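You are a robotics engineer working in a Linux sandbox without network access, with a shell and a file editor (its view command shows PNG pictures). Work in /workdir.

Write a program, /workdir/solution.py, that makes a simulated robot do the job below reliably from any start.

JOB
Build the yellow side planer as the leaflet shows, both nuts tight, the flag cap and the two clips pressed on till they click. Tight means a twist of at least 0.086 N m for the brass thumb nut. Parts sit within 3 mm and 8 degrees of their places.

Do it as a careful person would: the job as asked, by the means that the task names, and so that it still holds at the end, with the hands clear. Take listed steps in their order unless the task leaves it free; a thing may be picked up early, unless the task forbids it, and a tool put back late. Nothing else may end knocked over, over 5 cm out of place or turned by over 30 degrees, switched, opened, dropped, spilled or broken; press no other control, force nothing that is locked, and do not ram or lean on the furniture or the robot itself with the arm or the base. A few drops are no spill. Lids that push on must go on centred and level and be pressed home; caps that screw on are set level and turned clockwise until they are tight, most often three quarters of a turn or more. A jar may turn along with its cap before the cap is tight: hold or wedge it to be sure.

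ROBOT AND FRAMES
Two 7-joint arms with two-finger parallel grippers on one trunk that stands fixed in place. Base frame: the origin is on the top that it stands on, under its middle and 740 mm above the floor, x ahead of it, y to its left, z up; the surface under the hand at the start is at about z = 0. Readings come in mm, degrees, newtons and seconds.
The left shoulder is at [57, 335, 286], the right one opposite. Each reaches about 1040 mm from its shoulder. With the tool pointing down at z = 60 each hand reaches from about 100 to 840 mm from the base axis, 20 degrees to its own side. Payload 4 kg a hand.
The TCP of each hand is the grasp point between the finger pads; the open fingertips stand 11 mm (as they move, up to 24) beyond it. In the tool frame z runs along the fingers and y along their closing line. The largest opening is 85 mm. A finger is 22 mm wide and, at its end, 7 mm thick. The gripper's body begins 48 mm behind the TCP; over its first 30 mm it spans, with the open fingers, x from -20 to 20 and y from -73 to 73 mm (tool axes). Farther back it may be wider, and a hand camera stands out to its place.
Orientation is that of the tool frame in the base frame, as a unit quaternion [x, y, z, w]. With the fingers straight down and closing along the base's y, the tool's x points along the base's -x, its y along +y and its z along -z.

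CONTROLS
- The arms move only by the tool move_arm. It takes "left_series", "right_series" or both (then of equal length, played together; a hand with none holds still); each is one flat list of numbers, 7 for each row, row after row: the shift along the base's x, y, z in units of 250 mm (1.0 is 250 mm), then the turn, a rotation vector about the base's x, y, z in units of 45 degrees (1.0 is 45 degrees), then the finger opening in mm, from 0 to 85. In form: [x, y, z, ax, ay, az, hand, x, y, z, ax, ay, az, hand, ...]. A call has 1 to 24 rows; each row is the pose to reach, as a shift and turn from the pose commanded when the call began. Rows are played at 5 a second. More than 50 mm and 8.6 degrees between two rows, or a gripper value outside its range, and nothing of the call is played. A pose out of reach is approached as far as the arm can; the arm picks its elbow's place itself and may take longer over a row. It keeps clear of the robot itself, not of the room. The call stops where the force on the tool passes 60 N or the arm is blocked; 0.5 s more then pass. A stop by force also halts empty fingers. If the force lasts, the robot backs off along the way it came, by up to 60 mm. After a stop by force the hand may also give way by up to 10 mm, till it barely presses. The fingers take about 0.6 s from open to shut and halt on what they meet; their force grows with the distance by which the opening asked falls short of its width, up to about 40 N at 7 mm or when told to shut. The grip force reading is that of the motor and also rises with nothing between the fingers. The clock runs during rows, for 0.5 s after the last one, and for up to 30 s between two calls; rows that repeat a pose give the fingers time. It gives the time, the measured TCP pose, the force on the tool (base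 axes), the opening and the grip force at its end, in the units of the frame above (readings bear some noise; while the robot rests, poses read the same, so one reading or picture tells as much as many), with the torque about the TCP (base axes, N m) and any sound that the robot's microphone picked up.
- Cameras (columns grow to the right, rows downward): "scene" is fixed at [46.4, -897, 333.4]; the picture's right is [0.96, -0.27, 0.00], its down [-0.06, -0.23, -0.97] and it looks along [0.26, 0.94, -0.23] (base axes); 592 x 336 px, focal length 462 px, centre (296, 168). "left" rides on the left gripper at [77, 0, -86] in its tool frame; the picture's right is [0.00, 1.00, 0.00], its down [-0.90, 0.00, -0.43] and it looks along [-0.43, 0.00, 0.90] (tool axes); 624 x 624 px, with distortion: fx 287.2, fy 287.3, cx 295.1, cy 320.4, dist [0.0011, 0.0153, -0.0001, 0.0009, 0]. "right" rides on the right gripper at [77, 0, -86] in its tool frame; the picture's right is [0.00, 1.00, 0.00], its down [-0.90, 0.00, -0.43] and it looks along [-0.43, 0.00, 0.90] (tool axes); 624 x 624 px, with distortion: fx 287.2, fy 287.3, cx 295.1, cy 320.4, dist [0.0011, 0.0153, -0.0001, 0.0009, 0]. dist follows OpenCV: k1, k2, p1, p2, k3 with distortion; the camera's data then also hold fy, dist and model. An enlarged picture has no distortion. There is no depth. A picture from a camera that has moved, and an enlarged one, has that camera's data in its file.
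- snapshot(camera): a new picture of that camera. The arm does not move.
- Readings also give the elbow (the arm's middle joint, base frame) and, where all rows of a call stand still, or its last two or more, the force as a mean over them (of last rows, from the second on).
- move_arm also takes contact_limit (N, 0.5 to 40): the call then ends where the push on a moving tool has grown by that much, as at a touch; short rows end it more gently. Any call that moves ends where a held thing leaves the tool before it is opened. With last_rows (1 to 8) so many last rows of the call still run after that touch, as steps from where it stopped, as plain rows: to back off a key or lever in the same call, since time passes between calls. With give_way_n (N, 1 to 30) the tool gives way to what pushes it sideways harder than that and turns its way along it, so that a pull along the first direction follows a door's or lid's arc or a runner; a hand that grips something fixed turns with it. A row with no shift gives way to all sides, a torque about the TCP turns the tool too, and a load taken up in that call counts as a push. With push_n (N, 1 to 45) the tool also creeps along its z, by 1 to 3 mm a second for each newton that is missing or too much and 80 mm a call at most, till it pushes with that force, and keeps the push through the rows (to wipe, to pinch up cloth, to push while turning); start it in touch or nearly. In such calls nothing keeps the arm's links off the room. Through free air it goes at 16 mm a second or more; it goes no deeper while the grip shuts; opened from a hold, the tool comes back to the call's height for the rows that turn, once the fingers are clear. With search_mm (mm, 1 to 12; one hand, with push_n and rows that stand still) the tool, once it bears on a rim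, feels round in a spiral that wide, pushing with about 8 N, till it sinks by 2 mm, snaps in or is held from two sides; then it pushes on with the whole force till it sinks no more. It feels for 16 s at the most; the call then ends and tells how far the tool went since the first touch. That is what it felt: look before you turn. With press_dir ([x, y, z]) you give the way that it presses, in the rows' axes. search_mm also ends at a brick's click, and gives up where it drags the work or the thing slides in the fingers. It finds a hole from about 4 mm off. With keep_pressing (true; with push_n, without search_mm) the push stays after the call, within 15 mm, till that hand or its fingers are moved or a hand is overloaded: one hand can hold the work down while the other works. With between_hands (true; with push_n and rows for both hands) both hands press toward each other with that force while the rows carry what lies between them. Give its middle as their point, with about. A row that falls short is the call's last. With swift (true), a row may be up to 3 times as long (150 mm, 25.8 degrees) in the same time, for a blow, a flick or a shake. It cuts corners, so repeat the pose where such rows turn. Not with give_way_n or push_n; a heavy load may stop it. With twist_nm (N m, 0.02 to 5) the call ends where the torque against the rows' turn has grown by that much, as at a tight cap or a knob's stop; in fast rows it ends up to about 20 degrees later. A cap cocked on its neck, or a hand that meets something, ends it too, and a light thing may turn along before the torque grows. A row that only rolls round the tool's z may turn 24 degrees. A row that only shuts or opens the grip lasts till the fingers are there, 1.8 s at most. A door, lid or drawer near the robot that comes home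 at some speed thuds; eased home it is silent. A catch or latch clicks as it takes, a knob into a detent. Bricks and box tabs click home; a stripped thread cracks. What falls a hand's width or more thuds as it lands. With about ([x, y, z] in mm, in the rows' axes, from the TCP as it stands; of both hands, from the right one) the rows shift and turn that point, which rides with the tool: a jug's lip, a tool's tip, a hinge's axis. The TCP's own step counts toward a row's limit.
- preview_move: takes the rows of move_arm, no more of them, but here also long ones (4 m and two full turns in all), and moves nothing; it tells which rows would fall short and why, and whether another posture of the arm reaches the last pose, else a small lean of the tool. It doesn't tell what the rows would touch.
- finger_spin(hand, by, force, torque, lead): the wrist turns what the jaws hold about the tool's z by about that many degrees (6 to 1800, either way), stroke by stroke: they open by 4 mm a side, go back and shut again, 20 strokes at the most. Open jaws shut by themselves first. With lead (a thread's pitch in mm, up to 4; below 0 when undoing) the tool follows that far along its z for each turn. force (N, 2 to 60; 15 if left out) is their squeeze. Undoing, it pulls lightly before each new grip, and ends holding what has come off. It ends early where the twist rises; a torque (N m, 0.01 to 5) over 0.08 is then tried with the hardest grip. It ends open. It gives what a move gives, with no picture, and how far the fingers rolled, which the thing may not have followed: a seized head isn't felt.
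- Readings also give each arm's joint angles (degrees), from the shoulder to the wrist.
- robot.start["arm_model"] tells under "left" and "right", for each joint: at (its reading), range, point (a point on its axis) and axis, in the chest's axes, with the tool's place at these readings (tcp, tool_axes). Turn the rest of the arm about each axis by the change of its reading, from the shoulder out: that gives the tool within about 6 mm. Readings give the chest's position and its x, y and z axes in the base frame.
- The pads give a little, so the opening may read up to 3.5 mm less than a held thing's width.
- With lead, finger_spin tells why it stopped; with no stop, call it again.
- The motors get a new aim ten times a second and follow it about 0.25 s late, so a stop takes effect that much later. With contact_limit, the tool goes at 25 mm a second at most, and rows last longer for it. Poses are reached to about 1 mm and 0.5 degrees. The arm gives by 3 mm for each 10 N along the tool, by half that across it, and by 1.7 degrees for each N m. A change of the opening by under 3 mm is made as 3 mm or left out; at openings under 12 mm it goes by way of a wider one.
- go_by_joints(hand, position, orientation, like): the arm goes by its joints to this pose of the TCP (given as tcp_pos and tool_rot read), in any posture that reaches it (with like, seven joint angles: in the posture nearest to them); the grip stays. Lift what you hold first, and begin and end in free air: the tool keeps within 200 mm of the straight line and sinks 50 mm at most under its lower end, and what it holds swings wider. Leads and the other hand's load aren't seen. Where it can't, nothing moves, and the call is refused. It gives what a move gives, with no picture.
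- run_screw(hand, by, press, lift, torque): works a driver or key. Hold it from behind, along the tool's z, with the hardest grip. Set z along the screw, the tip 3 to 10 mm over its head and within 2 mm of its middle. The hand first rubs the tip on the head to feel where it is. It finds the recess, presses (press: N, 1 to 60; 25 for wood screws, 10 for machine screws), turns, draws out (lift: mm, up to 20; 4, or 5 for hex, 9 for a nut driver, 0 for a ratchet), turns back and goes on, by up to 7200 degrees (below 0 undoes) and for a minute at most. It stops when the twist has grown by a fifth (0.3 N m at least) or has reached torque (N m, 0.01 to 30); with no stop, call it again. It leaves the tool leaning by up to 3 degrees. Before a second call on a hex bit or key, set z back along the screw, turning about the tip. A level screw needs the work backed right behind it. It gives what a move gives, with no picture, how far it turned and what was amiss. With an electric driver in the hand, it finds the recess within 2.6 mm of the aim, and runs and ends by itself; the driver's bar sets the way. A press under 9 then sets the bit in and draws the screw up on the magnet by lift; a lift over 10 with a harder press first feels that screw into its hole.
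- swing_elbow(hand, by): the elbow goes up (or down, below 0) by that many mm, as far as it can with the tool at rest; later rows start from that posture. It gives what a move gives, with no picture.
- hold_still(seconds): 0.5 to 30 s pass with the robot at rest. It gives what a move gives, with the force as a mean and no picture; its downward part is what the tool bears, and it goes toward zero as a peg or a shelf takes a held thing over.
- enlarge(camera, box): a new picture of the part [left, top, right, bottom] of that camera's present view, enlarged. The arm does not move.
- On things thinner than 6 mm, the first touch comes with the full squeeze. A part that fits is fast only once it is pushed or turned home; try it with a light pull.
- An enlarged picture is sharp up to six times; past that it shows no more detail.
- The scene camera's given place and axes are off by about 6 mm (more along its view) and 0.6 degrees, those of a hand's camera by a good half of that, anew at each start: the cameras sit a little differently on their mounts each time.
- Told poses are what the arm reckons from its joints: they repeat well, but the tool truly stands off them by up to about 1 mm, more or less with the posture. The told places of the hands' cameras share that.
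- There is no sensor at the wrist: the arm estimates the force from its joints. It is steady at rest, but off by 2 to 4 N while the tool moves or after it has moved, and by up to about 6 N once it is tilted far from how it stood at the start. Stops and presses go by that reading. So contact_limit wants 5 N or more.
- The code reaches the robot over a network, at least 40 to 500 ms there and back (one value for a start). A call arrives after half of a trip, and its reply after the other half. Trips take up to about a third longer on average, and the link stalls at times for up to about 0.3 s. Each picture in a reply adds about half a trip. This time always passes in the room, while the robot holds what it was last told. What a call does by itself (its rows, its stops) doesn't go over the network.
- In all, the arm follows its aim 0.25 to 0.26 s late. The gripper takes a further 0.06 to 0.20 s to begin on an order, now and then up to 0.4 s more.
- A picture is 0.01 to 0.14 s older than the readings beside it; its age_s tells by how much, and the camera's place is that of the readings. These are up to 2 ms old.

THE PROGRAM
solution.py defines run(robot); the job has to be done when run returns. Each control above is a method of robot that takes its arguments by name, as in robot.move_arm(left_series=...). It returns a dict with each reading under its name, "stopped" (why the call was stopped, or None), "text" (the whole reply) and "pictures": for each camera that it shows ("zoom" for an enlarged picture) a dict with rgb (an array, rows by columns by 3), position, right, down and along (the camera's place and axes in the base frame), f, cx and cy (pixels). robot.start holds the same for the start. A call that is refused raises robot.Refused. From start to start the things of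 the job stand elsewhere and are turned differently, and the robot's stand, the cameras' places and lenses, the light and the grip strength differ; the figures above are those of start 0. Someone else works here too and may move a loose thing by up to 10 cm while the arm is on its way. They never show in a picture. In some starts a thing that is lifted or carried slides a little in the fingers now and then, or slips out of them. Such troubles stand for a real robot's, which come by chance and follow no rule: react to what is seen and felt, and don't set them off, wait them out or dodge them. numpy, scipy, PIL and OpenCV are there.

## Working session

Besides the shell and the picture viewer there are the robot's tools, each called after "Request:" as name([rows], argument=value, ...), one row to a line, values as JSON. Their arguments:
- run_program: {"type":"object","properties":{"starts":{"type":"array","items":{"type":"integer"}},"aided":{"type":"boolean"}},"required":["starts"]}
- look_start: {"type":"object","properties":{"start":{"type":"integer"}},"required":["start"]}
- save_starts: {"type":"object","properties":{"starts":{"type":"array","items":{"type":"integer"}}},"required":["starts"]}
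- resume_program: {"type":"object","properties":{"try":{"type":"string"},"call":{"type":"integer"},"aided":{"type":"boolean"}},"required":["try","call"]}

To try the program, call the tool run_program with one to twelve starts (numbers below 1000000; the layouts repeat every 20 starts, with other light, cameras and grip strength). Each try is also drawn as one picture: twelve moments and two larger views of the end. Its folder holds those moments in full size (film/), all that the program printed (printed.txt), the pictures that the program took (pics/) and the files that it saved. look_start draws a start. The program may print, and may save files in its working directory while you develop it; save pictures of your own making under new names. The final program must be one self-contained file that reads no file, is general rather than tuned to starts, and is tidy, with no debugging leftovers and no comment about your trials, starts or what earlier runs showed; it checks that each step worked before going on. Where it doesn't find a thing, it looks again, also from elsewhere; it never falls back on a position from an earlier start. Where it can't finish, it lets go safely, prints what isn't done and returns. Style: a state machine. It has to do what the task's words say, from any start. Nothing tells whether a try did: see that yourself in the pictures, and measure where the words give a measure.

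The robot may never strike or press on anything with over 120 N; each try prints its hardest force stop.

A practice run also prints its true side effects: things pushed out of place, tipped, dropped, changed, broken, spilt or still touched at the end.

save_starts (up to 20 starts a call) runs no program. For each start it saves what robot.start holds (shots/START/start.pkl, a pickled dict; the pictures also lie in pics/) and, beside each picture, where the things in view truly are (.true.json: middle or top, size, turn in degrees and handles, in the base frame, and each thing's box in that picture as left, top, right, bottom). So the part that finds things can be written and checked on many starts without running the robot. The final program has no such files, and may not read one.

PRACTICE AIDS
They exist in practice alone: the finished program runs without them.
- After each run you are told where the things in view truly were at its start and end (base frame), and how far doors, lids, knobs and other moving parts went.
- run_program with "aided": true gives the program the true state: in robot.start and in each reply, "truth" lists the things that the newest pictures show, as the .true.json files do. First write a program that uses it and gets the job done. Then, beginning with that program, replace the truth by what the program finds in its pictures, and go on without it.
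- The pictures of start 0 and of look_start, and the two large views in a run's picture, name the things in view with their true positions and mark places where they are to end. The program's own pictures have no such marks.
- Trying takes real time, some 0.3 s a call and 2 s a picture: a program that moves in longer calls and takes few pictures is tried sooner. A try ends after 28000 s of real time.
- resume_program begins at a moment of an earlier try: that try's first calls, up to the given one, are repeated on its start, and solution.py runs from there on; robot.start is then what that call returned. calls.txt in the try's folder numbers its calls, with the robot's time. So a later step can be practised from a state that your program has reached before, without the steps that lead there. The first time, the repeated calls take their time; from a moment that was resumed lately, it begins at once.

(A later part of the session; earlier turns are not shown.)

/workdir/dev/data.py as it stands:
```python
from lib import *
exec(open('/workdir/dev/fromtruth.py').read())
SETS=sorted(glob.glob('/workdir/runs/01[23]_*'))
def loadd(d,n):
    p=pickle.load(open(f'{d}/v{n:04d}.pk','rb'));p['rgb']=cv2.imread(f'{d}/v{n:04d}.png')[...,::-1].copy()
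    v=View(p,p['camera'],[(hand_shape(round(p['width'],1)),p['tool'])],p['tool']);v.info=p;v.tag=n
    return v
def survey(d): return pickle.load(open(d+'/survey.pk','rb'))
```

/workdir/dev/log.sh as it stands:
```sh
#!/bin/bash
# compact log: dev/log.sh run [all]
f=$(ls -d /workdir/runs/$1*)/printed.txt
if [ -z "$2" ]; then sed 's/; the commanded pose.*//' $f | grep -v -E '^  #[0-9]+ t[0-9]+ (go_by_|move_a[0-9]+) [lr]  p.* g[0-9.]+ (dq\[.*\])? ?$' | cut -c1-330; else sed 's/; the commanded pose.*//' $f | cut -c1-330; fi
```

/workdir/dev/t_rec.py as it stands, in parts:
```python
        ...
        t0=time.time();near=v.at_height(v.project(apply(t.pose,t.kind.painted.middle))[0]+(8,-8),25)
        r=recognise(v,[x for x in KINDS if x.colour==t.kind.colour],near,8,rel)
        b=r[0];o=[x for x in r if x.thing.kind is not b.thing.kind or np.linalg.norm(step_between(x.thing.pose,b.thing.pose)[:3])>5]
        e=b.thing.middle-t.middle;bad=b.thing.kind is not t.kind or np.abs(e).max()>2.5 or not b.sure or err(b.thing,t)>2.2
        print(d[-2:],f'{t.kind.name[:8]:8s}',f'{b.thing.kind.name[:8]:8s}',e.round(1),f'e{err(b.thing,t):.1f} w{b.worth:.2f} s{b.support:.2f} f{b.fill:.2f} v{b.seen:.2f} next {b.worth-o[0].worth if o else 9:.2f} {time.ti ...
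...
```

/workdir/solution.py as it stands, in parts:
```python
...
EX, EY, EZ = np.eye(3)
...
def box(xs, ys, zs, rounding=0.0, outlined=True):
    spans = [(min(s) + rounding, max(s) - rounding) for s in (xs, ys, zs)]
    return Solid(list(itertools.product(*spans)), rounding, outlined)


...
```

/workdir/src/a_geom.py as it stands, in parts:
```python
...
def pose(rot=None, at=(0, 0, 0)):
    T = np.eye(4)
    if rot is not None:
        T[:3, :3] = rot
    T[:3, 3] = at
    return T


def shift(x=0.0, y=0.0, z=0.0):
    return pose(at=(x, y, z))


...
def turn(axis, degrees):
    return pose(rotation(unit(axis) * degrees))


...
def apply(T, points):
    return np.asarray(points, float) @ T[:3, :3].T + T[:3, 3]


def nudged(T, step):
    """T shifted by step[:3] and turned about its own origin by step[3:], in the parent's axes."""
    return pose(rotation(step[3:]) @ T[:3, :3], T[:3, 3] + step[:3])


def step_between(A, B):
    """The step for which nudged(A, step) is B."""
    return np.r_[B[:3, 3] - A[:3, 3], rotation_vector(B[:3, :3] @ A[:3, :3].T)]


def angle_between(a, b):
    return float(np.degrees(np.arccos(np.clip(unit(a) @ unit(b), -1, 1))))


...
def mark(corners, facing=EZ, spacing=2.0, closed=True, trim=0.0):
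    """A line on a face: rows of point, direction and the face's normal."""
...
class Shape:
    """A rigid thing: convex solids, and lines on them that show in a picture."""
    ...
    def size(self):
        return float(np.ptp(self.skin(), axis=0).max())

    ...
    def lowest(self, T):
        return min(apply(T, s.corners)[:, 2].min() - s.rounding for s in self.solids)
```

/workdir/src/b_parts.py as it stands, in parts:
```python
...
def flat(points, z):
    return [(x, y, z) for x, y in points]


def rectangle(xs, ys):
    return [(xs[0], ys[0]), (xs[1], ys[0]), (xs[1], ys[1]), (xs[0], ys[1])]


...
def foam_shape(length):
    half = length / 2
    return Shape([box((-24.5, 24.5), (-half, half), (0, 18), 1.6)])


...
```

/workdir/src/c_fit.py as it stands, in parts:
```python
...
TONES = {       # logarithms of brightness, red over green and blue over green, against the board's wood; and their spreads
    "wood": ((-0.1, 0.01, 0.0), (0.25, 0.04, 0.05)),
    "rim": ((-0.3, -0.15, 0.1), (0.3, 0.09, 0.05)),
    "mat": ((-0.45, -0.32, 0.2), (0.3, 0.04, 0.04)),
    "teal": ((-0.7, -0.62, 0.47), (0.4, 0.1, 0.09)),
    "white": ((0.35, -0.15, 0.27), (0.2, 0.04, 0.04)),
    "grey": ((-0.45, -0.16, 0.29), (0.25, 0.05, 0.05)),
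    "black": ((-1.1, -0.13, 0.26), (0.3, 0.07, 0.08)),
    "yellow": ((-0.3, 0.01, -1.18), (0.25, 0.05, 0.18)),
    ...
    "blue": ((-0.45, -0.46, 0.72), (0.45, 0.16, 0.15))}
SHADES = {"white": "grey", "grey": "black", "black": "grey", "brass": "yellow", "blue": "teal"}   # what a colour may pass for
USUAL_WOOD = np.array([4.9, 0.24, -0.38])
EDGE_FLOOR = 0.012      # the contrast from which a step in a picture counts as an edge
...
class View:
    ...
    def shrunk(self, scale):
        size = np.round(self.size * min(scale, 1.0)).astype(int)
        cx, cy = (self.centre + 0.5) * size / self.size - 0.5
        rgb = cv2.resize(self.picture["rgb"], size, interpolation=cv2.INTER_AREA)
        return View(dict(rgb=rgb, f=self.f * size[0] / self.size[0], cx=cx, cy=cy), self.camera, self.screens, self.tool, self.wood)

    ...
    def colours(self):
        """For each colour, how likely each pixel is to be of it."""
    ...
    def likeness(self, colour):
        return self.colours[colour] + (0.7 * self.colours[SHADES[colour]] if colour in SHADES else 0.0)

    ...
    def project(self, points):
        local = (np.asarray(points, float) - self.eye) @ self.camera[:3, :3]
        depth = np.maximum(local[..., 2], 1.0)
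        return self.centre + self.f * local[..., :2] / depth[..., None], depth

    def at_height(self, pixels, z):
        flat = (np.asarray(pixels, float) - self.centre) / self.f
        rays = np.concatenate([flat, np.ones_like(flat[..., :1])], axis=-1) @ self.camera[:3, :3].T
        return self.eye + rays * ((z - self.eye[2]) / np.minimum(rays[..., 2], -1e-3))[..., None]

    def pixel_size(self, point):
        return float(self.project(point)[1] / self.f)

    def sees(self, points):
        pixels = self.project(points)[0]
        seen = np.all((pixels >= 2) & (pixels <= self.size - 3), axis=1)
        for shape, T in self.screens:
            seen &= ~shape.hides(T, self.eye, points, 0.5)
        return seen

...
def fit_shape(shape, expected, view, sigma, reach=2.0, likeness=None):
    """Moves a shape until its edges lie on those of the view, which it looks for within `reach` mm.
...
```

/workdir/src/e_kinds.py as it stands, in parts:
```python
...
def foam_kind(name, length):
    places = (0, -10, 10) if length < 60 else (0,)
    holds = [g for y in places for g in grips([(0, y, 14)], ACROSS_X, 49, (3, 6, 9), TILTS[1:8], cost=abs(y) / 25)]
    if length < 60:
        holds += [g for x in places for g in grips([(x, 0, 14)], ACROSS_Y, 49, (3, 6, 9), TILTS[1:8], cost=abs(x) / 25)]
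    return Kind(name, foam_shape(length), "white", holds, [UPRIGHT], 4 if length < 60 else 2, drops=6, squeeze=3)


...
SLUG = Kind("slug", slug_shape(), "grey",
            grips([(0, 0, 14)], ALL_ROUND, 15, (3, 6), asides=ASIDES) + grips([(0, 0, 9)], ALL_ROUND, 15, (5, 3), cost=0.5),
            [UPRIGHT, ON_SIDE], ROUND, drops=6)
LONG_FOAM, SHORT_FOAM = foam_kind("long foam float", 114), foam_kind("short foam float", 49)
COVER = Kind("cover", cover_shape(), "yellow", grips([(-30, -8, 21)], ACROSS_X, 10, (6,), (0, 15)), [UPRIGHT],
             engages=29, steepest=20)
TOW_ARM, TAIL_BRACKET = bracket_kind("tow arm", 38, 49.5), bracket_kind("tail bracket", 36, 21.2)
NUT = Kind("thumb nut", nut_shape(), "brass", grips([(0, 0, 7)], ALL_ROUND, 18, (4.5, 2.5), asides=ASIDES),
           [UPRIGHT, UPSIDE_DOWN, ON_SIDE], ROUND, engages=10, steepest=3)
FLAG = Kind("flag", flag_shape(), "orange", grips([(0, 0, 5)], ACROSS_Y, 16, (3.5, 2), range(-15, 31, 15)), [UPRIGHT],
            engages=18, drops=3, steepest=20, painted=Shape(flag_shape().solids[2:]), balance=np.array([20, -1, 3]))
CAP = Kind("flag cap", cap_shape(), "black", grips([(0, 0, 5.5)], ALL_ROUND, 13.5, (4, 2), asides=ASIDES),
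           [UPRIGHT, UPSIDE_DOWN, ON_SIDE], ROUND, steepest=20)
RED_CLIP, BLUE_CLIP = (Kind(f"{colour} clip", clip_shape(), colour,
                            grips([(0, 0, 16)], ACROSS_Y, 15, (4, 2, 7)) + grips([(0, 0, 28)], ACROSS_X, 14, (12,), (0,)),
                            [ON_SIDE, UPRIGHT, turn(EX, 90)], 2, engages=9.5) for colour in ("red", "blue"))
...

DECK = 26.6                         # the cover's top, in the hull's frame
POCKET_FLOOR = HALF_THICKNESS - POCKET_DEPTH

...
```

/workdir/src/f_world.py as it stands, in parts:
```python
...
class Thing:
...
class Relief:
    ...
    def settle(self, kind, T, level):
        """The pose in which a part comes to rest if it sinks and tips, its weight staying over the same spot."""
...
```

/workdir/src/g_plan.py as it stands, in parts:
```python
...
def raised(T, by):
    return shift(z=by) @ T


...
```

View /workdir/v/a.png

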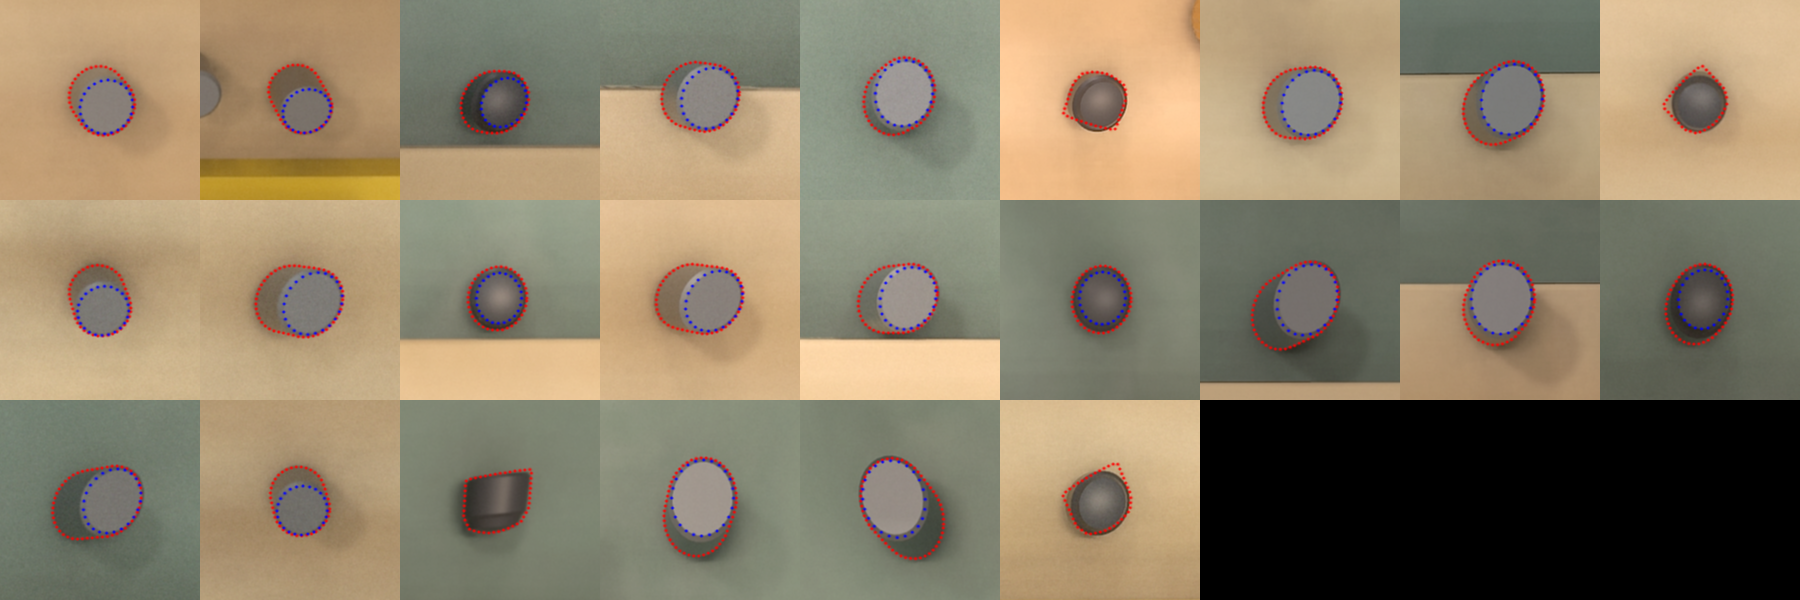

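```bash
cd /workdir && python3 - <<'E'
p='src/c_fit.py';s=open(p).read()
s=s.replace('''"grey": ((-0.45, -0.16, 0.29), (0.25, 0.05, 0.05)),
    "black": ((-1.1, -0.13, 0.26), (0.3, 0.07, 0.08)),''','''"grey": ((-0.35, -0.17, 0.3), (0.22, 0.05, 0.05)),
    "black": ((-1.05, -0.13, 0.27), (0.3, 0.06, 0.07)),''')
s=s.replace('''SHADES = {"white": "grey", "grey": "black", "black": "grey", "brass": "yellow", "blue": "teal"}   # what a colour may pass for
''','''HUES = {colour: colour for colour in TONES} | {"black": "grey"}
''')
s=s.replace('''        return self.colours[colour] + (0.7 * self.colours[SHADES[colour]] if colour in SHADES else 0.0)''','''        return sum(self.colours[other] for other in TONES if HUES[other] == HUES[colour])''')
open(p,'w').write(s)
p='src/e_kinds.py';s=open(p).read()
s=s.replace('''
DECK = 26.6 ''','''PARTS = [COVER, LONG_FOAM, SHORT_FOAM, FLAG, RED_CLIP, BLUE_CLIP, NUT, TOW_ARM, TAIL_BRACKET, SLUG, CAP]

DECK = 26.6 ''')
open(p,'w').write(s)
E
cat > src/h_see.py <<'E'


# ---------------------------------------------------------------- recognising parts

def covered(view, screens, grown):
    image = np.zeros(view.size[::-1], bool)
    for shape, T in screens:
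        image |= view.mask(shape, T, grown)
    return image


def look_alikes(kind):
    return [other for other in PARTS if HUES[other.colour] == HUES[kind.colour]]


@dataclass(eq=False)
class Sighting:
    thing: Thing
    support: float      # by the edges
    fill: float         # the share of its silhouette that has its hue
    seen: float         # the share of it that nothing hides
    worth: float        # against rivals for the same patch

    @property
    def sure(self):
        return self.support > 0.5 and self.fill > 0.3 and self.seen > 0.6


class Patch:
    """What a view shows in one hue, within reach (mm) of a point."""

    SPILL = 0.4         # what a silhouette loses for a pixel of another hue

    def __init__(self, view, kinds, near, reach):
        self.view, self.kinds, self.near, self.reach = view, kinds, near, reach
        self.size = max(kind.painted.size for kind in kinds)
        self.coarse = view.shrunk(view.pixel_size(near) / min(self.size / 45, kinds[-1].painted.size / 18))
        self.gain = self.coarse.likeness(kinds[0].colour) - self.SPILL
        self.gain[covered(self.coarse, view.screens, 0.5)] = 0.0

    def laid(self, kind, T, level):
        """The pose with that turn in which the part lies on the level and shows at the patch's point."""
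        T = raised(T, level - kind.shape.lowest(T))
        middle = apply(T, kind.painted.middle)
        return shift(*self.view.at_height(self.view.project(self.near)[0], middle[2]) - middle) @ T

    def align(self, kind, T):
        """How much of the hue the part's silhouette takes in at best, and its pose, shifted level to there."""
        view, middle = self.coarse, apply(T, kind.painted.middle)
        mask = view.mask(kind.painted, T).astype(np.uint8)
        left, top, width, height = cv2.boundingRect(mask)
        if not width:
            return -np.inf, T
        gains = cv2.matchTemplate(self.gain, np.float32(mask[top:top + height, left:left + width]), cv2.TM_CCORR)
        pixels = np.indices(gains.shape)[::-1].transpose(1, 2, 0) - (left, top) + view.project(middle)[0]
        gains[np.linalg.norm(pixels - view.project(self.near)[0], axis=2) * view.pixel_size(self.near) > self.reach] = -np.inf
        best = np.unravel_index(gains.argmax(), gains.shape)
        return float(gains[best]), shift(*view.at_height(pixels[best], middle[2]) - middle) @ T

    def ways_to_lie(self, kind, rest, relief):
        """The few poses, with their gains, in which the part in that rest fits the patch best."""
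        levels = relief.levels(self.near, self.reach + self.size / 2)
        yaws = np.arange(0, 360 / kind.symmetry if abs(rest[2, 2]) > 0.5 else 360, min(15, 750 / kind.shape.size))
        found = []
        for _, T in unlike([self.align(kind, self.laid(kind, turn(EZ, yaw) @ rest, levels[0])) for yaw in yaws]):
            for level in levels:
                rested = self.laid(kind, T, level)
                for _ in range(2):
                    rested = relief.settle(kind, self.align(kind, rested)[1], level)
                found.append(self.align(kind, rested))
        return unlike(found)

    def judge(self, kind, T, scale, oddness=0.0):
        """The sighting of a part that is fitted to the view's edges from that pose."""
        askew = min(angle_between(T[2, :3], rest[2, :3]) for rest in kind.rests) > 4
        play = 1 + kind.shape.size / 25
        sigma = (2 * play, 2 * play) + ((1.5, 4, 4) if askew else (0.4, 0.5, 0.5)) + (8,)
        fit = fit_shape(kind.shape, T, self.view, sigma, play, self.view.likeness(kind.colour) if kind.painted is kind.shape else None)
        thing = Thing(kind, fit.pose)
        mask = self.coarse.mask(kind.painted, fit.pose) & (self.gain != 0)
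        gain, area = self.gain[mask].sum(), max(1, mask.sum())
        worth = fit.support + gain / scale + 0.4 * self.coarse.colours[kind.colour][mask].sum() / area - oddness
        return Sighting(thing, fit.support, gain / area + self.SPILL, self.view.sees(thing.skin).mean(), worth)

    def recognise(self, relief, guesses=()):
        """The best sighting of a part that lies on the relief, or hangs at the pose of one of the guesses."""
        ways = [(gain, kind, T, 0.03 * rank) for kind in self.kinds for rank, rest in enumerate(kind.rests)
                for gain, T in self.ways_to_lie(kind, rest, relief)]
        most, kind, T, _ = max(ways, key=lambda way: way[0])
        scale = (1 - self.SPILL) * max(1, self.coarse.mask(kind.painted, T).sum())
        sightings = [self.judge(guess.kind, guess.pose, scale) for guess in guesses]
        for gain, kind, T, oddness in ways:
            if gain >= most - 0.3 * scale:
                sighting = self.judge(kind, T, scale, oddness)
                rested = Thing(kind, relief.settle(kind, sighting.thing.pose, kind.shape.lowest(sighting.thing.pose)))
                sighting.worth -= 0.015 * min(20.0, np.linalg.norm(rested.skin - sighting.thing.skin, axis=1).mean())
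                sightings.append(sighting)
        self.all = sorted(sightings, key=lambda sighting: -sighting.worth)
        return max(sightings, key=lambda sighting: sighting.worth)


def unlike(ways, count=4):
    """The best of some (gain, pose) pairs, leaving out those that are much like a better one."""
    kept = []
    for gain, T in sorted(ways, key=lambda way: -way[0]):
        steps = [step_between(T, other) for _, other in kept]
        if len(kept) < count and all(abs(step[2]) > 4 or np.linalg.norm(step[3:]) > 35 for step in steps):
            kept.append((gain, T))
    return kept
E
sed -i 's/r=recognise(v,\[x for x in KINDS if x.colour==t.kind.colour\],near,8,rel)/pa=Patch(v,look_alikes(t.kind),near,8);pa.recognise(rel);r=pa.all/; s/np.linalg.norm(step_between(x.thing.pose,b.thing.pose)\[:3\])>5/err(x.thing,b.thing)>1.0 or abs(x.thing.pose[2,2]-b.thing.pose[2,2])>1.5 and t.kind is not SLUG/' dev/t_rec.py
F='{n=$0; match($0,/next [0-9.-]+/); m=substr($0,RSTART+5,RLENGTH-5); match($0,/ s[0-9.]+ f/); s=substr($0,RSTART+2,4); if (m<0.15 || s<0.65 || /<<<</) print}'
(python3 dev/t_rec.py 21,24,35,36 | awk "$F") & (python3 dev/t_rec.py 23,25,30,32 | awk "$F"); wait
```

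```text
21 slug     slug     [-0.1  0.3  0. ] e0.3 w1.41 s0.79 f0.57 v1.00 next 0.11 0.7s 
21 slug     flag cap [ 4.1  2.4 -2.1] e4.0 w1.35 s0.63 f0.81 v1.00 next 0.01 0.7s <<<<
21 short fo short fo [-0.1 -0.1 -0.2] e0.3 w2.12 s0.90 f0.92 v1.00 next 0.00 0.3s 
21 flag cap flag cap [ 0.4 -0.7 -0. ] e0.8 w1.76 s0.84 f0.79 v1.00 next 0.14 1.0s 
24 short fo short fo [-1.3 -0.3 -0.2] e1.2 w2.15 s0.92 f0.90 v1.00 next 0.00 0.3s 
24 tail bra tail bra [ 1.1 -0.1 -0.1] e1.1 w1.95 s0.85 f0.88 v1.00 next 0.11 0.7s 
35 slug     flag cap [ 3.7 -0.1 -2. ] e3.5 w1.34 s0.66 f0.79 v1.00 next 0.01 0.6s <<<<
35 short fo short fo [ 0.4 -0.6 -0.2] e1.0 w2.21 s0.94 f0.96 v1.00 next 0.00 0.3s 
35 tail bra tail bra [-0.7 -1.9 -0. ] e1.2 w2.09 s0.95 f0.92 v1.00 next 0.14 1.1s 
36 short fo short fo [ 0.8 -0.8 -2. ] e1.9 w2.24 s0.95 f0.99 v1.00 next 0.00 0.3s 
36 tow arm  tow arm  [ 1.  -0.3 -0. ] e1.0 w1.92 s0.94 f0.80 v1.00 next 0.10 1.1s 
23 slug     slug     [0.6 0.2 0. ] e0.6 w1.53 s0.81 f0.61 v1.00 next 0.09 1.0s 
23 short fo short fo [ 0.6  0.1 -0.2] e1.0 w2.16 s0.91 f0.95 v1.00 next 0.00 0.4s 
23 long foa long foa [ 2.3  0.  -0.1] e0.9 w1.84 s0.57 f0.95 v1.00 next 9.00 0.3s 
23 red clip red clip [-0.4  1.  -0.6] e1.5 w1.71 s0.50 f0.96 v1.00 next 0.17 0.4s <<<<
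25 slug     slug     [-0.1 -0.5  0. ] e0.5 w1.48 s0.77 f0.60 v1.00 next 0.10 0.7s 
25 slug     slug     [ 0.1 -0.4  0. ] e0.4 w1.51 s0.76 f0.61 v1.00 next 0.14 0.9s 
30 blue cli blue cli [-0.6  0.4 -0.5] e6.0 w2.02 s0.81 f0.95 v1.00 next 0.24 0.4s <<<<
32 short fo short fo [ 0.9 -0.4 -0.4] e1.0 w2.20 s0.91 f0.96 v1.00 next 0.00 0.3s 
32 thumb nu thumb nu [0.7 0.  0. ] e0.7 w1.82 s0.76 f0.84 v1.00 next 0.13 0.3s 
```

```bash
cd /workdir && python3 - <<'E'
p='src/h_see.py';s=open(p).read()
s=s.replace("SPILL = 0.4 ","SPILL = 0.25")
s=s.replace('''                rested = self.laid(kind, T, level)
                for _ in range(2):
                    rested = relief.settle(kind, self.align(kind, rested)[1], level)
                found.append(self.align(kind, rested))
''','''                way = self.align(kind, self.laid(kind, T, level))
                for by in np.array([1.0, 0.6, 0.3]) * step:
                    rested = relief.settle(kind, way[1], level)
                    way = max((self.align(kind, nudged(rested, np.r_[0, 0, 0, EZ * by * k])) for k in (0, -1, 1)), key=lambda way: way[0])
                found.append(way)
''')
s=s.replace('''        yaws = np.arange(0, 360 / kind.symmetry if abs(rest[2, 2]) > 0.5 else 360, min(15, 750 / kind.shape.size))
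''','''        step = min(15, 750 / kind.shape.size)
        yaws = np.arange(0, 360 / kind.symmetry if abs(rest[2, 2]) > 0.5 else 360, step)
''')
s=s.replace('''        worth = fit.support + gain / scale + 0.4 * self.coarse.colours[kind.colour][mask].sum() / area - oddness''','''        shade = self.coarse.colours[kind.colour][mask].sum() / max(1.0, gain + self.SPILL * area)
        worth = fit.support + gain / scale + 0.4 * shade - oddness''')
open(p,'w').write(s)
E
sed -i 's/and t.kind is not SLUG/and t.kind in(CAP,NUT)/; s/err(x.thing,b.thing)>1.0/err(x.thing,b.thing)>1.5/; s/or not b.sure/or b.support<.65 or not b.sure/' dev/t_rec.py
F='{n=$0; match($0,/next [0-9.-]+/); m=substr($0,RSTART+5,RLENGTH-5); match($0,/ s[0-9.]+ f/); s=substr($0,RSTART+2,4); if (m<0.15 || s<0.65 || /<<<</) print}'
(python3 dev/t_rec.py 21,24,35,36 | awk "$F") & (sleep 15;python3 dev/t_rec.py 23,25,30,32 | awk "$F"); wait
```

```text
21 flag cap flag cap [ 0.3 -0.7 -0. ] e0.8 w1.90 s0.84 f0.79 v1.00 next 0.11 1.7s 
24 tail bra tail bra [ 1.1 -0.1 -0.1] e1.1 w2.02 s0.85 f0.88 v1.00 next 0.10 1.0s 
24 flag cap flag cap [ 0.5 -0.5 -0. ] e0.6 w1.75 s0.80 f0.69 v1.00 next 0.12 1.5s 
35 tail bra tail bra [-0.7 -1.9 -0. ] e1.2 w2.14 s0.95 f0.91 v1.00 next 0.11 1.8s 
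35 thumb nu thumb nu [0. 0. 0.] e0.1 w2.10 s0.86 f0.88 v1.00 next 0.14 0.3s 
36 short fo short fo [ 0.6 -0.9 -3.7] e2.8 w2.26 s0.97 f0.99 v1.00 next 0.08 0.4s <<<<
36 tow arm  tow arm  [ 1.  -0.3 -0. ] e1.0 w2.06 s0.94 f0.80 v1.00 next 0.12 1.9s 
23 long foa long foa [ 2.3  0.  -0.1] e0.9 w1.88 s0.57 f0.95 v1.00 next 9.00 0.3s <<<<
25 slug     slug     [ 0.4 -0.9 -0. ] e1.0 w1.78 s0.65 f0.69 v1.00 next 0.42 1.5s <<<<
30 blue cli blue cli [-0.6  0.4 -0.5] e6.0 w2.04 s0.81 f0.95 v1.00 next 0.17 0.6s <<<<
32 thumb nu thumb nu [0.7 0.  0. ] e0.7 w1.93 s0.76 f0.84 v1.00 next 0.12 0.3s 
```

View /workdir/v/a.png

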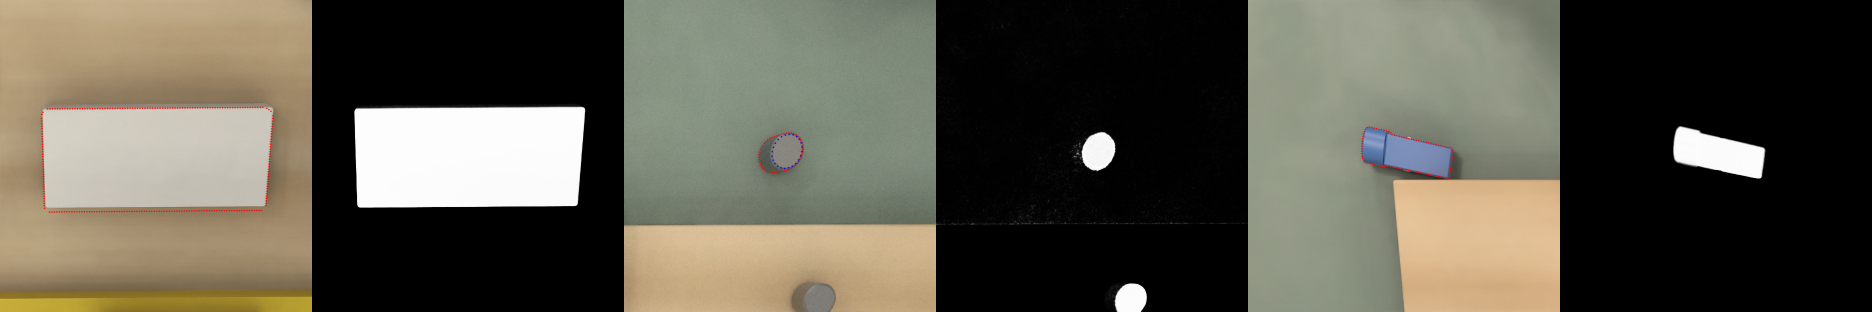

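```bash
cd /workdir && python3 - <<'E'
p='src/b_parts.py';s=open(p).read()
s=s.replace('''    half = length / 2
    return Shape([box((-24.5, 24.5), (-half, half), (0, 18), 1.6)])''','''    half = length / 2
    rim = mark(flat(rectangle((-24, 24), (0.5 - half, half - 0.5)), 17.6), spacing=1.0, trim=2)
    return Shape([box((-24.5, 24.5), (-half, half), (0, 18), 1.6)], [rim])''')
open(p,'w').write(s)
p='src/e_kinds.py';s=open(p).read()
s=s.replace('''4 if length < 60 else 2, drops=6, squeeze=3)''','''4 if length < 60 else 2, drops=6, squeeze=5,
                painted=Shape([box((-24, 24), (0.5 - length / 2, length / 2 - 0.5), (17, 18))]))''')
open(p,'w').write(s)
p='src/h_see.py';s=open(p).read()
s=s.replace("min(self.size / 45, kinds[-1].painted.size / 18)","min(self.size / 45, min(k.painted.size for k in kinds) / 18)")
open(p,'w').write(s)
E
python3 dev/t_rec.py 21,23,24,25,30,32,35,36 foam; sed -n 1,40p runs/010_start0/printed.txt | cut -c1-260
```

```text
21 short fo short fo [-0.1 -0.2 -0.2] e1.0 w2.23 s0.92 f0.93 v1.00 next 9.00 0.4s 
21 long foa long foa [ 0.3  0.2 -0.4] e0.6 w2.26 s0.94 f0.96 v1.00 next 0.31 0.5s 
24 short fo short fo [-1.3 -0.3 -0.2] e1.2 w2.22 s0.93 f0.92 v1.00 next 9.00 0.3s 
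24 long foa long foa [-1.   0.  -0.4] e1.2 w2.28 s0.94 f0.96 v1.00 next 9.00 0.3s 
23 short fo short fo [ 0.6  0.1 -0.2] e1.0 w2.25 s0.94 f0.90 v1.00 next 9.00 0.3s 
23 long foa long foa [ 2.3  0.  -0.1] e1.0 w1.92 s0.67 f0.89 v1.00 next 9.00 0.3s 
25 short fo short fo [ 0.4 -0.3 -0.2] e1.0 w2.19 s0.86 f0.96 v1.00 next 0.72 0.4s 
25 long foa long foa [ 0.1 -0.4 -0.4] e0.8 w2.12 s0.76 f0.97 v1.00 next 9.00 0.4s 
30 short fo short fo [-0.5 -0.7 -0.1] e1.0 w1.75 s0.97 f0.91 v1.00 next 0.51 0.5s 
30 long foa long foa [-0.5 -0.5 -0.4] e1.0 w2.29 s0.97 f0.91 v1.00 next 9.00 0.3s 
32 short fo short fo [ 0.9 -0.4 -0.4] e1.1 w2.26 s0.93 f0.95 v1.00 next 9.00 0.4s 
32 long foa long foa [ 2.2 -1.1 -0.1] e1.4 w1.95 s0.65 f0.94 v1.00 next 9.00 0.3s <<<<
35 short fo short fo [ 0.4 -0.6 -0.2] e1.0 w2.26 s0.94 f0.94 v1.00 next 9.00 0.3s 
35 long foa long foa [ 0.7 -0.2 -0.7] e1.2 w2.33 s0.99 f0.97 v1.00 next 9.00 0.4s 
36 short fo short fo [ 0.9 -0.8 -1.4] e1.7 w2.28 s0.95 f0.97 v1.00 next 9.00 0.3s 
36 long foa long foa [ 1.2 -0.5 -0.4] e1.3 w2.20 s0.85 f0.98 v1.00 next 0.83 0.4s 
[('flag', array([ 377., -294.,   31.])), ('red clip', array([214., -39.,  25.])), ('thumb nut', array([ 413. , -118. ,   24.2])), ('flag cap', array([152., -14.,   6.])), ('blue clip', array([ 284., -398.,   25.]))]
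== thumb nut right 0.3 lean 0 early 0.0 open 30.0
  #1 t623 move_a3 l  p[ 341.2 -146.8  200.3] F[-0.3  0.3 -0.6] M[-0.04, -0.24, 0.09] w26.4 g0.2  
  #2 t629 go_by_ l  p[280.9 456.8 393.5] F[-0.3 -1.  -0.5] M[0.08, -0.12, 0.01] w26.4 g0.0 dq[ 1.9 -0.3  1.7  0.2  0.2  0.  -0.5] 
  #3 t636 go_by_ r  p[ 412.7 -117.9  191.3] F[-0.3  1.3 -0.1] M[-0.14, -0.13, 0.01] w19.5 g0.0 dq[ 0.6  0.   0.7 -0.3 -0.1  0.5  0.5] 
  #4 t637 move_a3 r  p[ 412.7 -117.8  102.9] F[-0.5  1.8  0.7] M[-0.34, -0.04, -0.16] w29.4 g0.0  
   pre thumb nut [ 0.7  0.1  0.  -0.  -0.  -0. ] 0.9 113
  #6 t639 move_a2 r  p[ 414.  -118.    62.8] F[ 1.6  2.3 -0.1] M[-0.4, 0.31, -0.02] w29.4 g0.1  
  #7 t641 move_a5 r {'contact_limit': 10} p[ 413.7 -117.9   48.6] F[ 0.8  0.4 -0.5] M[-0.17, 0.1, 0.01] w29.4 g0.1  
  #8 t642 move_a1 r  p[ 413.6 -118.    48.6] F[ 0.9  0.5 -0.3] M[-0.19, 0.1, 0.01] w17.1 g39.6  
   held vs plan [-0.1 -0.   0.3  0.1 -0.1 -0.2]
  #9 t645 move_a11 r  p[343.6  -9.7 105.9] F[ 0.1  1.  -1.7] M[-0.15, 0.01, 0.16] w17.1 g39.9  
   posture [  49.    31.     1.1  106.3   -1.1   43.1 -138.2] predicted [  49.5   31.     1.8  106.7   -1.4   42.5 -138. ]
   inhand [-0.1  0.  -0.2  0.  -0.   0. ] 0.91 95 free [ 0.1  0.  -0.6  0.2 -0.3 -0. ]
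   base [ 0.5  0.3 -0.6  0.  -0.  -0. ] 0.99 187
  #12 t647 move_a2 r  p[343.8 -10.4  92.7] F[ 1.   1.2 -1.7] M[-0.23, 0.1, 0.0] w17.1 g39.8  
   err above [-0.5 -0.5 -0.7 -0.1  0.3  0. ]
  #13 t649 move_a5 r {'contact_limit': 6} p[344.2  -9.9  85.5] F[-0.2  1.3 -0.4] M[-0.24, -0.04, 0.07] w17.1 g40.0  stopped in row 5 (right hand): the force on the tool changed by as much as was asked; the commanded pose now lies on the row's line, as far alon
   down True [-0.1 -0.   5.1  0.   0.2  0. ]
left 5.1030646435073095 rise 7.8174483478182
  #14 t650 move_a2 r  p[344.2  -9.6  85.8] F[-0.4  1.3  1.5] M[-0.26, -0.01, 0.09] w17.7 g18.1  
  #15 t652 move_a2 r  p[344.2  -9.4  82.7] F[0.3 2.6 0.6] M[-0.39, 0.06, 0.08] w23.6 g0.1  
  #16 t661 move_a24 r  p[344.3  -9.5  82.7] F[-0.2  2.  -0.3] M[-0.3, -0.12, 0.0] w23.6 g0.0  
  #17 t670 move_a24 r  p[344.4  -9.4  82. ] F[-0.1  0.8  0. ] M[-0.18, 0.04, -0.07] w23.9 g0.1  
  #18 t679 move_a24 r  p[344.   -9.4  81.5] F[-0.4  0.5 -0.3] M[-0.34, -0.01, -0.09] w23.6 g0.0  
  #19 t688 move_a24 r  p[344.6 -10.   81.2] F[ 0.5  1.  -0.1] M[-0.35, 0.06, -0.13] w23.6 g0.1  
  #20 t696 move_a24 r  p[343.8  -9.9  80.3] F[ 0.4  0.5 -0.1] M[-0.27, 0.18, 0.04] w23.9 g0.1  
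  #21 t706 move_a24 r  p[344.6  -9.4  80.3] F[-1.7  0.6  0.3] M[-0.12, -0.21, -0.07] w23.9 g0.1  
  #22 t714 move_a24 r  p[344.5  -9.3  79.7] F[ 0.3  0.4 -1.1] M[-0.07, 0.07, -0.02] w23.9 g0.1  
  #23 t723 move_a24 r  p[344.8 -10.2  78.8] F[-0.7  1.4  0.6] M[-0.36, -0.24, -0.16] w23.6 g0.1  
  #24 t733 move_a24 r  p[344.3  -9.6  78.9] F[ 0.8  2.6 -2.1] M[-0.39, 0.06, 0.02] w23.6 g0.0  
  #25 t741 move_a24 r  p[343.8  -9.8  77.9] F[1.8 0.8 0.9] M[-0.03, 0.25, -0.04] w23.9 g0.0  
  #26 t744 move_a10 r  p[344.4  -9.5  77.6] F[0.8 1.5 0.2] M[-0.19, 0.16, -0.03] w23.9 g0.0  
  #27 t750 finger r {'by': 60, 'force': 15, 'torque': 0.18, 'lead': 0.8} p[343.8  -9.7  77.2] F[-0.2  1.3 -0.2] M[-0.22, 0.07, -0.13] w27.6 g0.0  fingers rolled: 60.0 | strokes: 1
   TRUTH [('brass thumb nut', [344.0, -9.0, 58.0], [18.0, 17.0, 13.0], -60.0, 0, [51.0, 64.0]), ('brass thumb nut', [341.0, -147.0, 57.0], [18.0, 17.0, 13.0], 72.0, 0, [51.0, 64.0])]
  #29 t754 move_a10 r  p[344.4  -9.3  78.4] F[-0.2  1.7 -0.1] M[-0.22, -0.08, -0.11] w27.6 g0.1  
  #30 t760 finger r {'by': 60, 'force': 15, 'torque': 0.18, 'lead': 0.8} p[343.9  -9.5  78.2] F[ 1.4  0.6 -0.2] M[-0.06, 0.33, -0.02] w26.4 g0.0  fingers rolled: 60.0 | strokes: 1
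   TRUTH [('brass thumb nut', [344.0, -9.0, 58.0], [18.0, 17.0, 13.0], -120.0, 0, [51.0, 64.0]), ('brass thumb nut', [341.0, -147.0, 57.0], [18.0, 17.0, 13.0], 72.0, 0, [51.0, 64.0])]
  #32 t763 move_a10 r  p[344.9  -9.4  78. ] F[ 0.  -0.1  0.3] M[-0.11, -0.02, 0.04] w26.4 g0.1  
  #33 t770 finger r {'by': 60, 'force': 15, 'torque': 0.18, 'lead': 0.8} p[344.2  -9.5  77.9] F[ 0.7  0.8 -1.6] M[-0.22, 0.3, -0.05] w27.6 g0.0  fingers rolled: 60.0 | strokes: 1
```

```bash
cd /workdir && sed -i 's/return Shape(\[box((-24.5, 24.5), (-half, half), (0, 18), 1.6)\], \[rim\])/return Shape([box((-24.5, 24.5), (-half, half), (0, 18), 1.6, False)], [rim])/' src/b_parts.py && python3 dev/t_rec.py 23,25,32,36 foam; cat dev/exp2.py dev/exp3.py; dev/log.sh 007 | cut -c1-230 | head -90
```

```text
23 short fo short fo [-1.3 -2.3  0. ] e1.5 w1.33 s0.00 f0.95 v1.00 next 9.00 0.3s <<<<
23 long foa long foa [ 0.4 -0.4  0. ] e0.6 w1.31 s0.00 f0.93 v1.00 next 9.00 0.2s <<<<
25 short fo short fo [ 0.7 -0.8  0. ] e1.0 w1.33 s0.00 f0.95 v1.00 next 0.17 0.3s <<<<
25 long foa long foa [ 0.5 -0.5  0. ] e1.0 w1.36 s0.00 f0.97 v1.00 next 9.00 0.3s <<<<
32 short fo short fo [ 0.7 -0.8 -0. ] e1.0 w1.34 s0.00 f0.96 v1.00 next 9.00 0.3s <<<<
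32 long foa long foa [ 0.4 -0.4  0. ] e0.6 w1.36 s0.00 f0.97 v1.00 next 9.00 0.2s <<<<
36 short fo short fo [ 2.4 -1.5 -0.6] e1.9 w1.36 s0.00 f0.98 v1.00 next 0.01 0.3s <<<<
36 long foa long foa [ 0.5 -0.5  0. ] e1.0 w1.36 s0.00 f0.97 v1.00 next 0.26 0.3s <<<<
def run(robot):
    w,(L,R),P=restore(robot,'/workdir/runs/005_start0/state.pk')
    w.built=[b for b in w.built if b[0].kind not in(COVER,TOW_ARM,TAIL_BRACKET)]
    w.loose+=[thing_of(dict(name='tow arm',centre=[472,-8,48],yaw=-37,tilt=0,foot_top_z=[18])),thing_of(dict(name='tail bracket',centre=[494,-303,34],yaw=35,tilt=0,foot_top_z=[18]))]
    L.move(raised(L.aim,60),step=10)
    g=[g for g in COVER.grips if lean(g.tool)<1 and g.tool[1,0]>.9][0];st=STEPS[6]
    held=inv(g.tool)
    v=L.look();v2=View(dict(rgb=v.rgb,f=v.f,cx=v.centre[0],cy=v.centre[1]),L.mount,[(v.screens[0][0],np.eye(4))]);v2.tag=v.tag
    r=max((fit_shape(COVER.shape,held@shift(-30,-8,21)@turn(EX,a)@shift(30,8,-21),[v2],[2,1,2,1,6,1],3) for a in(0,-3,-6,3)),key=lambda r:r.support);overlay(v2,[(COVER.shape,r.pose)],'hand')
    print('slid',step_between(held,r.pose),r.support);held=r.pose
    T=w.hull.pose@st.seat@inv(held)
    L.move(shift(90,0,75)@T)
    H=refit(w,L,(COVER,held));held=inhand(w,L,COVER,held)
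    T=H@st.seat@inv(held)
    L.move(raised(T,50),raised(T,32),step=20);print('   err above',step_between(raised(T,32),L.tool))
    print(L.feel(raised(T,-2),10),step_between(T,L.tool));inhand(w,L,COVER,held)
    w.set_hull(H)
    L.set_opening(18);L.move(raised(L.aim,45),step=15);verify(w,L,COVER,H@st.seat);w.add_built(COVER,st.seat)
    for st in STEPS[7:9]:
        plan=choose(w,P,st)
        held=pick(w,P,plan);T,seat,held=place(w,P,st,plan,held);release(w,P,st,plan,seat)
    st=STEPS[10];plan=choose(w,P,st);arm=plan.arm
    held=pick(w,P,plan);T,seat,held=place(w,P,st,plan,held,6)
    save(w,(L,R));pickle.dump((arm.name,T,seat,held),open('nut.pk','wb'))
    inhand(w,arm,NUT,held)
    for by in(60,90,180,720,1800,1800):
        q=arm.joints;r=arm.link.call('finger_spin',hand=arm.name,by=by,force=15,torque=0.12,lead=0.8);arm.aim=arm.tool;print('dq',arm.joints-q,step_between(T,arm.tool))
        arm.look(apply(seat,NUT.shape.skin()),15)
def run(robot):
    w,(L,R),P=restore(robot,'/workdir/runs/007_start0/state.pk')
    name,T,seat,held=pickle.load(open('/workdir/runs/007_start0/nut.pk','rb'));arm=L
    start=T.copy();start[2,3]=79.5
    def at(roll): return start@turn(EZ,roll)
    def show():
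        r=arm.link.call('snapshot',camera='left');tr=r.get('truth');tr=tr['things'] if isinstance(tr,dict) else tr
        print('   TRUTH',[(t['name'],t['centre'],t['yaw'],t['foot_top_z']) for t in tr if abs(t['centre'][0]-340)<20])
    for tq in (0.12,0.2,0.3,0.45,0.7,1.2):
        arm.opening=26;arm.move(at(-35))
        r=arm.link.call('finger_spin',hand='left',by=60,force=15,torque=tq,lead=0.8);arm.aim=arm.tool
        show()
    for tw in (0.3,0.6,1.5):
        arm.opening=26;arm.move(at(-35))
        arm.play([arm.aim]*4,[0]*4)
        arm.play([at(-35+d) for d in range(3,70,3)],[0]*23,twist_nm=tw);print('   rolled',step_between(at(-35),arm.tool))
        arm.set_opening(26)
        show()
slid [-1.6  1.4 -0.2 -0.6 -4.1  0.2] 0.9731287921281705
   base [-0.1  0.   0.1 -0.1  0.  -0.9] 0.99 139
   inhand [ 0.1  0.1  0.1 -0.3 -0.1  0. ] 0.95 200 free [ 0.2  0.1  0.5 -1.1 -0.1 -0. ]
   err above [ 0.6  0.  -0.3  0.9  0.6  0.4]
  #7 t221 move_a12 l {'contact_limit': 10} p[298.3 -48.8  71.1] F[-2.1 -0.1  5.3] M[-0.02, -0.16, 0.06] w9.9 g39.3  
False [ 0.2 -0.4  0.4  0.6  0.5  0.4]
   inhand [-0.1 -0.1  0.3  0.1 -0.6 -0.1] 0.93 201 free [ 0.1 -0.2  0.8 -0.9 -0.6 -0.1]
   seated [-0.   0.7 -0.6  0.1 -0.1  0.5] 0.95 276
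== tow arm left 0.3 lean 0 early 0.0 open 24.0
   pre tow arm [ 0.1  0.1 -0.1  0.1  0.  -0.5] 0.92 279
  #17 t239 move_a5 l {'contact_limit': 10} p[455.2   4.1  65.2] F[-1.2  0.5 -0.3] M[-0.2, -0.22, 0.1] w23.9 g0.0  
   held vs plan [-0.2  0.  -0.1  0.1 -0.1  0.1]
   posture [ 34.8  28.9 -16.6 108.   11.4  44.6  33.2] predicted [ 34.9  29.1 -16.2 107.8  10.9  44.6  33.8]
   inhand [-0.5 -0.   0.3  0.2 -0.3 -0. ] 0.97 215 free [-0.6 -0.1  0.5  0.2 -0.2 -0. ]
   base [-0.8  0.6 -0.1  0.1 -0.   0.4] 0.99 202
   err above [-0.6  0.1 -0.4  0.1 -0.1  0.1]
  #23 t249 move_a7 l {'contact_limit': 10} p[342.2  28.   92.4] F[-1.8  1.2  6.4] M[-0.12, -0.06, 0.13] w12.1 g39.9  
   down False [ 0.2 -0.6  0.6  0.3 -0.1  0.1]
   seated [ 0.2 -0.2  0.1  0.1 -0.1  0.1] 0.92 260
== tail bracket right 0.4 lean 0 early 0.0 open 24.0
   pre tail bracket [ 0.4  0.1 -0.1  0.  -0.  -0.5] 0.94 283
  #33 t266 move_a5 r {'contact_limit': 10} p[ 478.9 -313.2   49.5] F[0.6 1.5 0. ] M[-0.19, 0.07, -0.09] w23.6 g0.2  
   held vs plan [-0.  -0.  -0.1  0.1 -0.2 -0.1]
   posture [  64.2   26.6   35.3  120.6  -23.3   39.6 -104.3] predicted [  63.4   26.7   34.5  120.7  -23.4   39.4 -104.2]
   inhand [-0.4  0.  -0.2  0.  -0.1  0. ] 0.99 224 free [-0.4  0.  -0.2  0.  -0.1  0.1]
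   base [ 0.5  0.2 -0.1  0.  -0.   0.8] 0.97 137
   err above [-0.3  0.1 -0.1 -0.   0.2 -0.3]
  #41 t284 move_a7 r {'contact_limit': 10} p[ 344.  -112.2   76.4] F[-1.1  1.   0. ] M[-0.42, -0.1, 0.21] w12.1 g39.9  stopped in row 7 (right hand): the force on the tool changed by as much as was asked
   down True [ 0.2 -0.3  0.7 -0.   0.2 -0.3]
   seated [-0.2  0.3  0.2 -0.2 -0.1 -0.3] 0.96 259
== thumb nut left 0.3 lean 0 early 0.0 open 30.0
   pre thumb nut [ 0.1  0.9 -0.  -0.  -0.   0. ] 0.89 119
  #51 t310 move_a5 l {'contact_limit': 10} p[ 211.4 -124.    47.3] F[-0.4 -0.1 -0.8] M[-0.07, -0.1, 0.1] w29.4 g0.1  
   held vs plan [ 0.1  0.  -0.1 -0.1  0.1  0.1]
   posture [  60.2   43.9    1.4   79.9   -1.4   56.2 -132.5] predicted [  59.4   44.1    0.3   79.6   -0.4   56.2 -133.3]
   inhand [-0.  0. -0.  0. -0.  0.] 0.95 111 free [ 0.   0.1 -0.1 -0.1 -0.2  0. ]
   base [-0.   0.6  0.1  0.1  0.   0.6] 0.99 163
   err above [-0.1  0.3 -1.  -0.   0.1 -0.1]
  #57 t318 move_a6 l {'contact_limit': 6} p[ 341.6 -147.5   84.4] F[-1.8  0.5 -0.3] M[-0.31, -0.36, 0.08] w17.7 g39.5  stopped in row 6 (left hand): the force on the tool changed by as much as was asked
   down True [ 0.  -0.4  6.4 -0.1  0.1 -0.1]
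   inhand [ 0. -0. -0.  0. -0. -0.] 0.95 111 free [ 0.1 -0.  -0.1  0.3  0.  -0. ]
  #59 t325 finger l {'by': 60, 'force': 15, 'torque': 0.12, 'lead': 0.8} p[ 341.1 -147.3   84.4] F[-0.3 -0.6  0. ] M[0.03, -0.12, 0.09] w26.4 g0.1  fingers rolled: 60.0 | strokes: 1
dq [-5.1  0.5 -9.3 -0.5  8.2  0.5 53.7] [ -0.5  -0.2   6.4  -0.1   0.1 -60.2]
  #61 t333 finger l {'by': 90, 'force': 15, 'torque': 0.12, 'lead': 0.8} p[ 341.  -146.6   84.3] F[-0.6 -0.2  0.4] M[-0.01, -0.24, -0.05] w26.4 g0.1  fingers rolled: 90.0 | strokes: 2
dq [ -9.2   2.4 -17.2  -0.3  15.6   2.2  78.5] [  -0.6    0.5    6.3   -0.3    0.  -150.1]
  #63 t343 finger l {'by': 180, 'force': 15, 'torque': 0.12, 'lead': 0.8} p[ 340.7 -147.2   83.4] F[-0.5 -0.6 -1.8] M[-0.09, -0.07, 0.06] w26.4 g0.1  fingers rolled: 180.0 | strokes: 2
dq [-13.7  11.  -32.2  -0.5  28.9  11.9 160.9] [-0.9 -0.1  5.4  0.1 -0.1 30.1]
  #65 t400 finger l {'by': 720, 'force': 15, 'torque': 0.12, 'lead': 0.8} p[ 339.6 -146.1   82.2] F[-0.8 -0.5 -0.4] M[-0.12, -0.22, 0.04] w26.4 g0.1  fingers rolled: 720.0 | strokes: 5
dq [ 1.4 -1.6  3.3  0.5 -2.3 -1.7  1.3] [-2.   1.   4.2  0.1 -0.8 29.7]
  #67 t471 finger l {'by': 1800, 'force': 15, 'torque': 0.12, 'lead': 0.8} p[ 339.6 -147.5   82.2] F[-1.2 -0.7 -0.8] M[-0.04, -0.23, -0.05] w26.0 g0.1  fingers rolled: 900.0 | strokes: 6
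dq [-0.4  0.1 -0.5  0.4  0.5 -0.6  0.4] [-2.  -0.4  4.2 -0.5 -0.5 28.8]
  #69 t500 finger l {'by': 1800, 'force': 15, 'torque': 0.12, 'lead': 0.8} p[ 340.3 -147.3   86.8] F[ 0.6 -0.2  0.6] M[0.07, 0.01, -0.03] w0.0 g29.8  fingers rolled: 143.0 | strokes: 2 | stopped: the grip shut on nothing
dq [  5.9  -5.8  14.   -0.3 -12.2  -5.2 -56.6] [-1.3 -0.2  8.8 -0.5 -1.  93.1]
```

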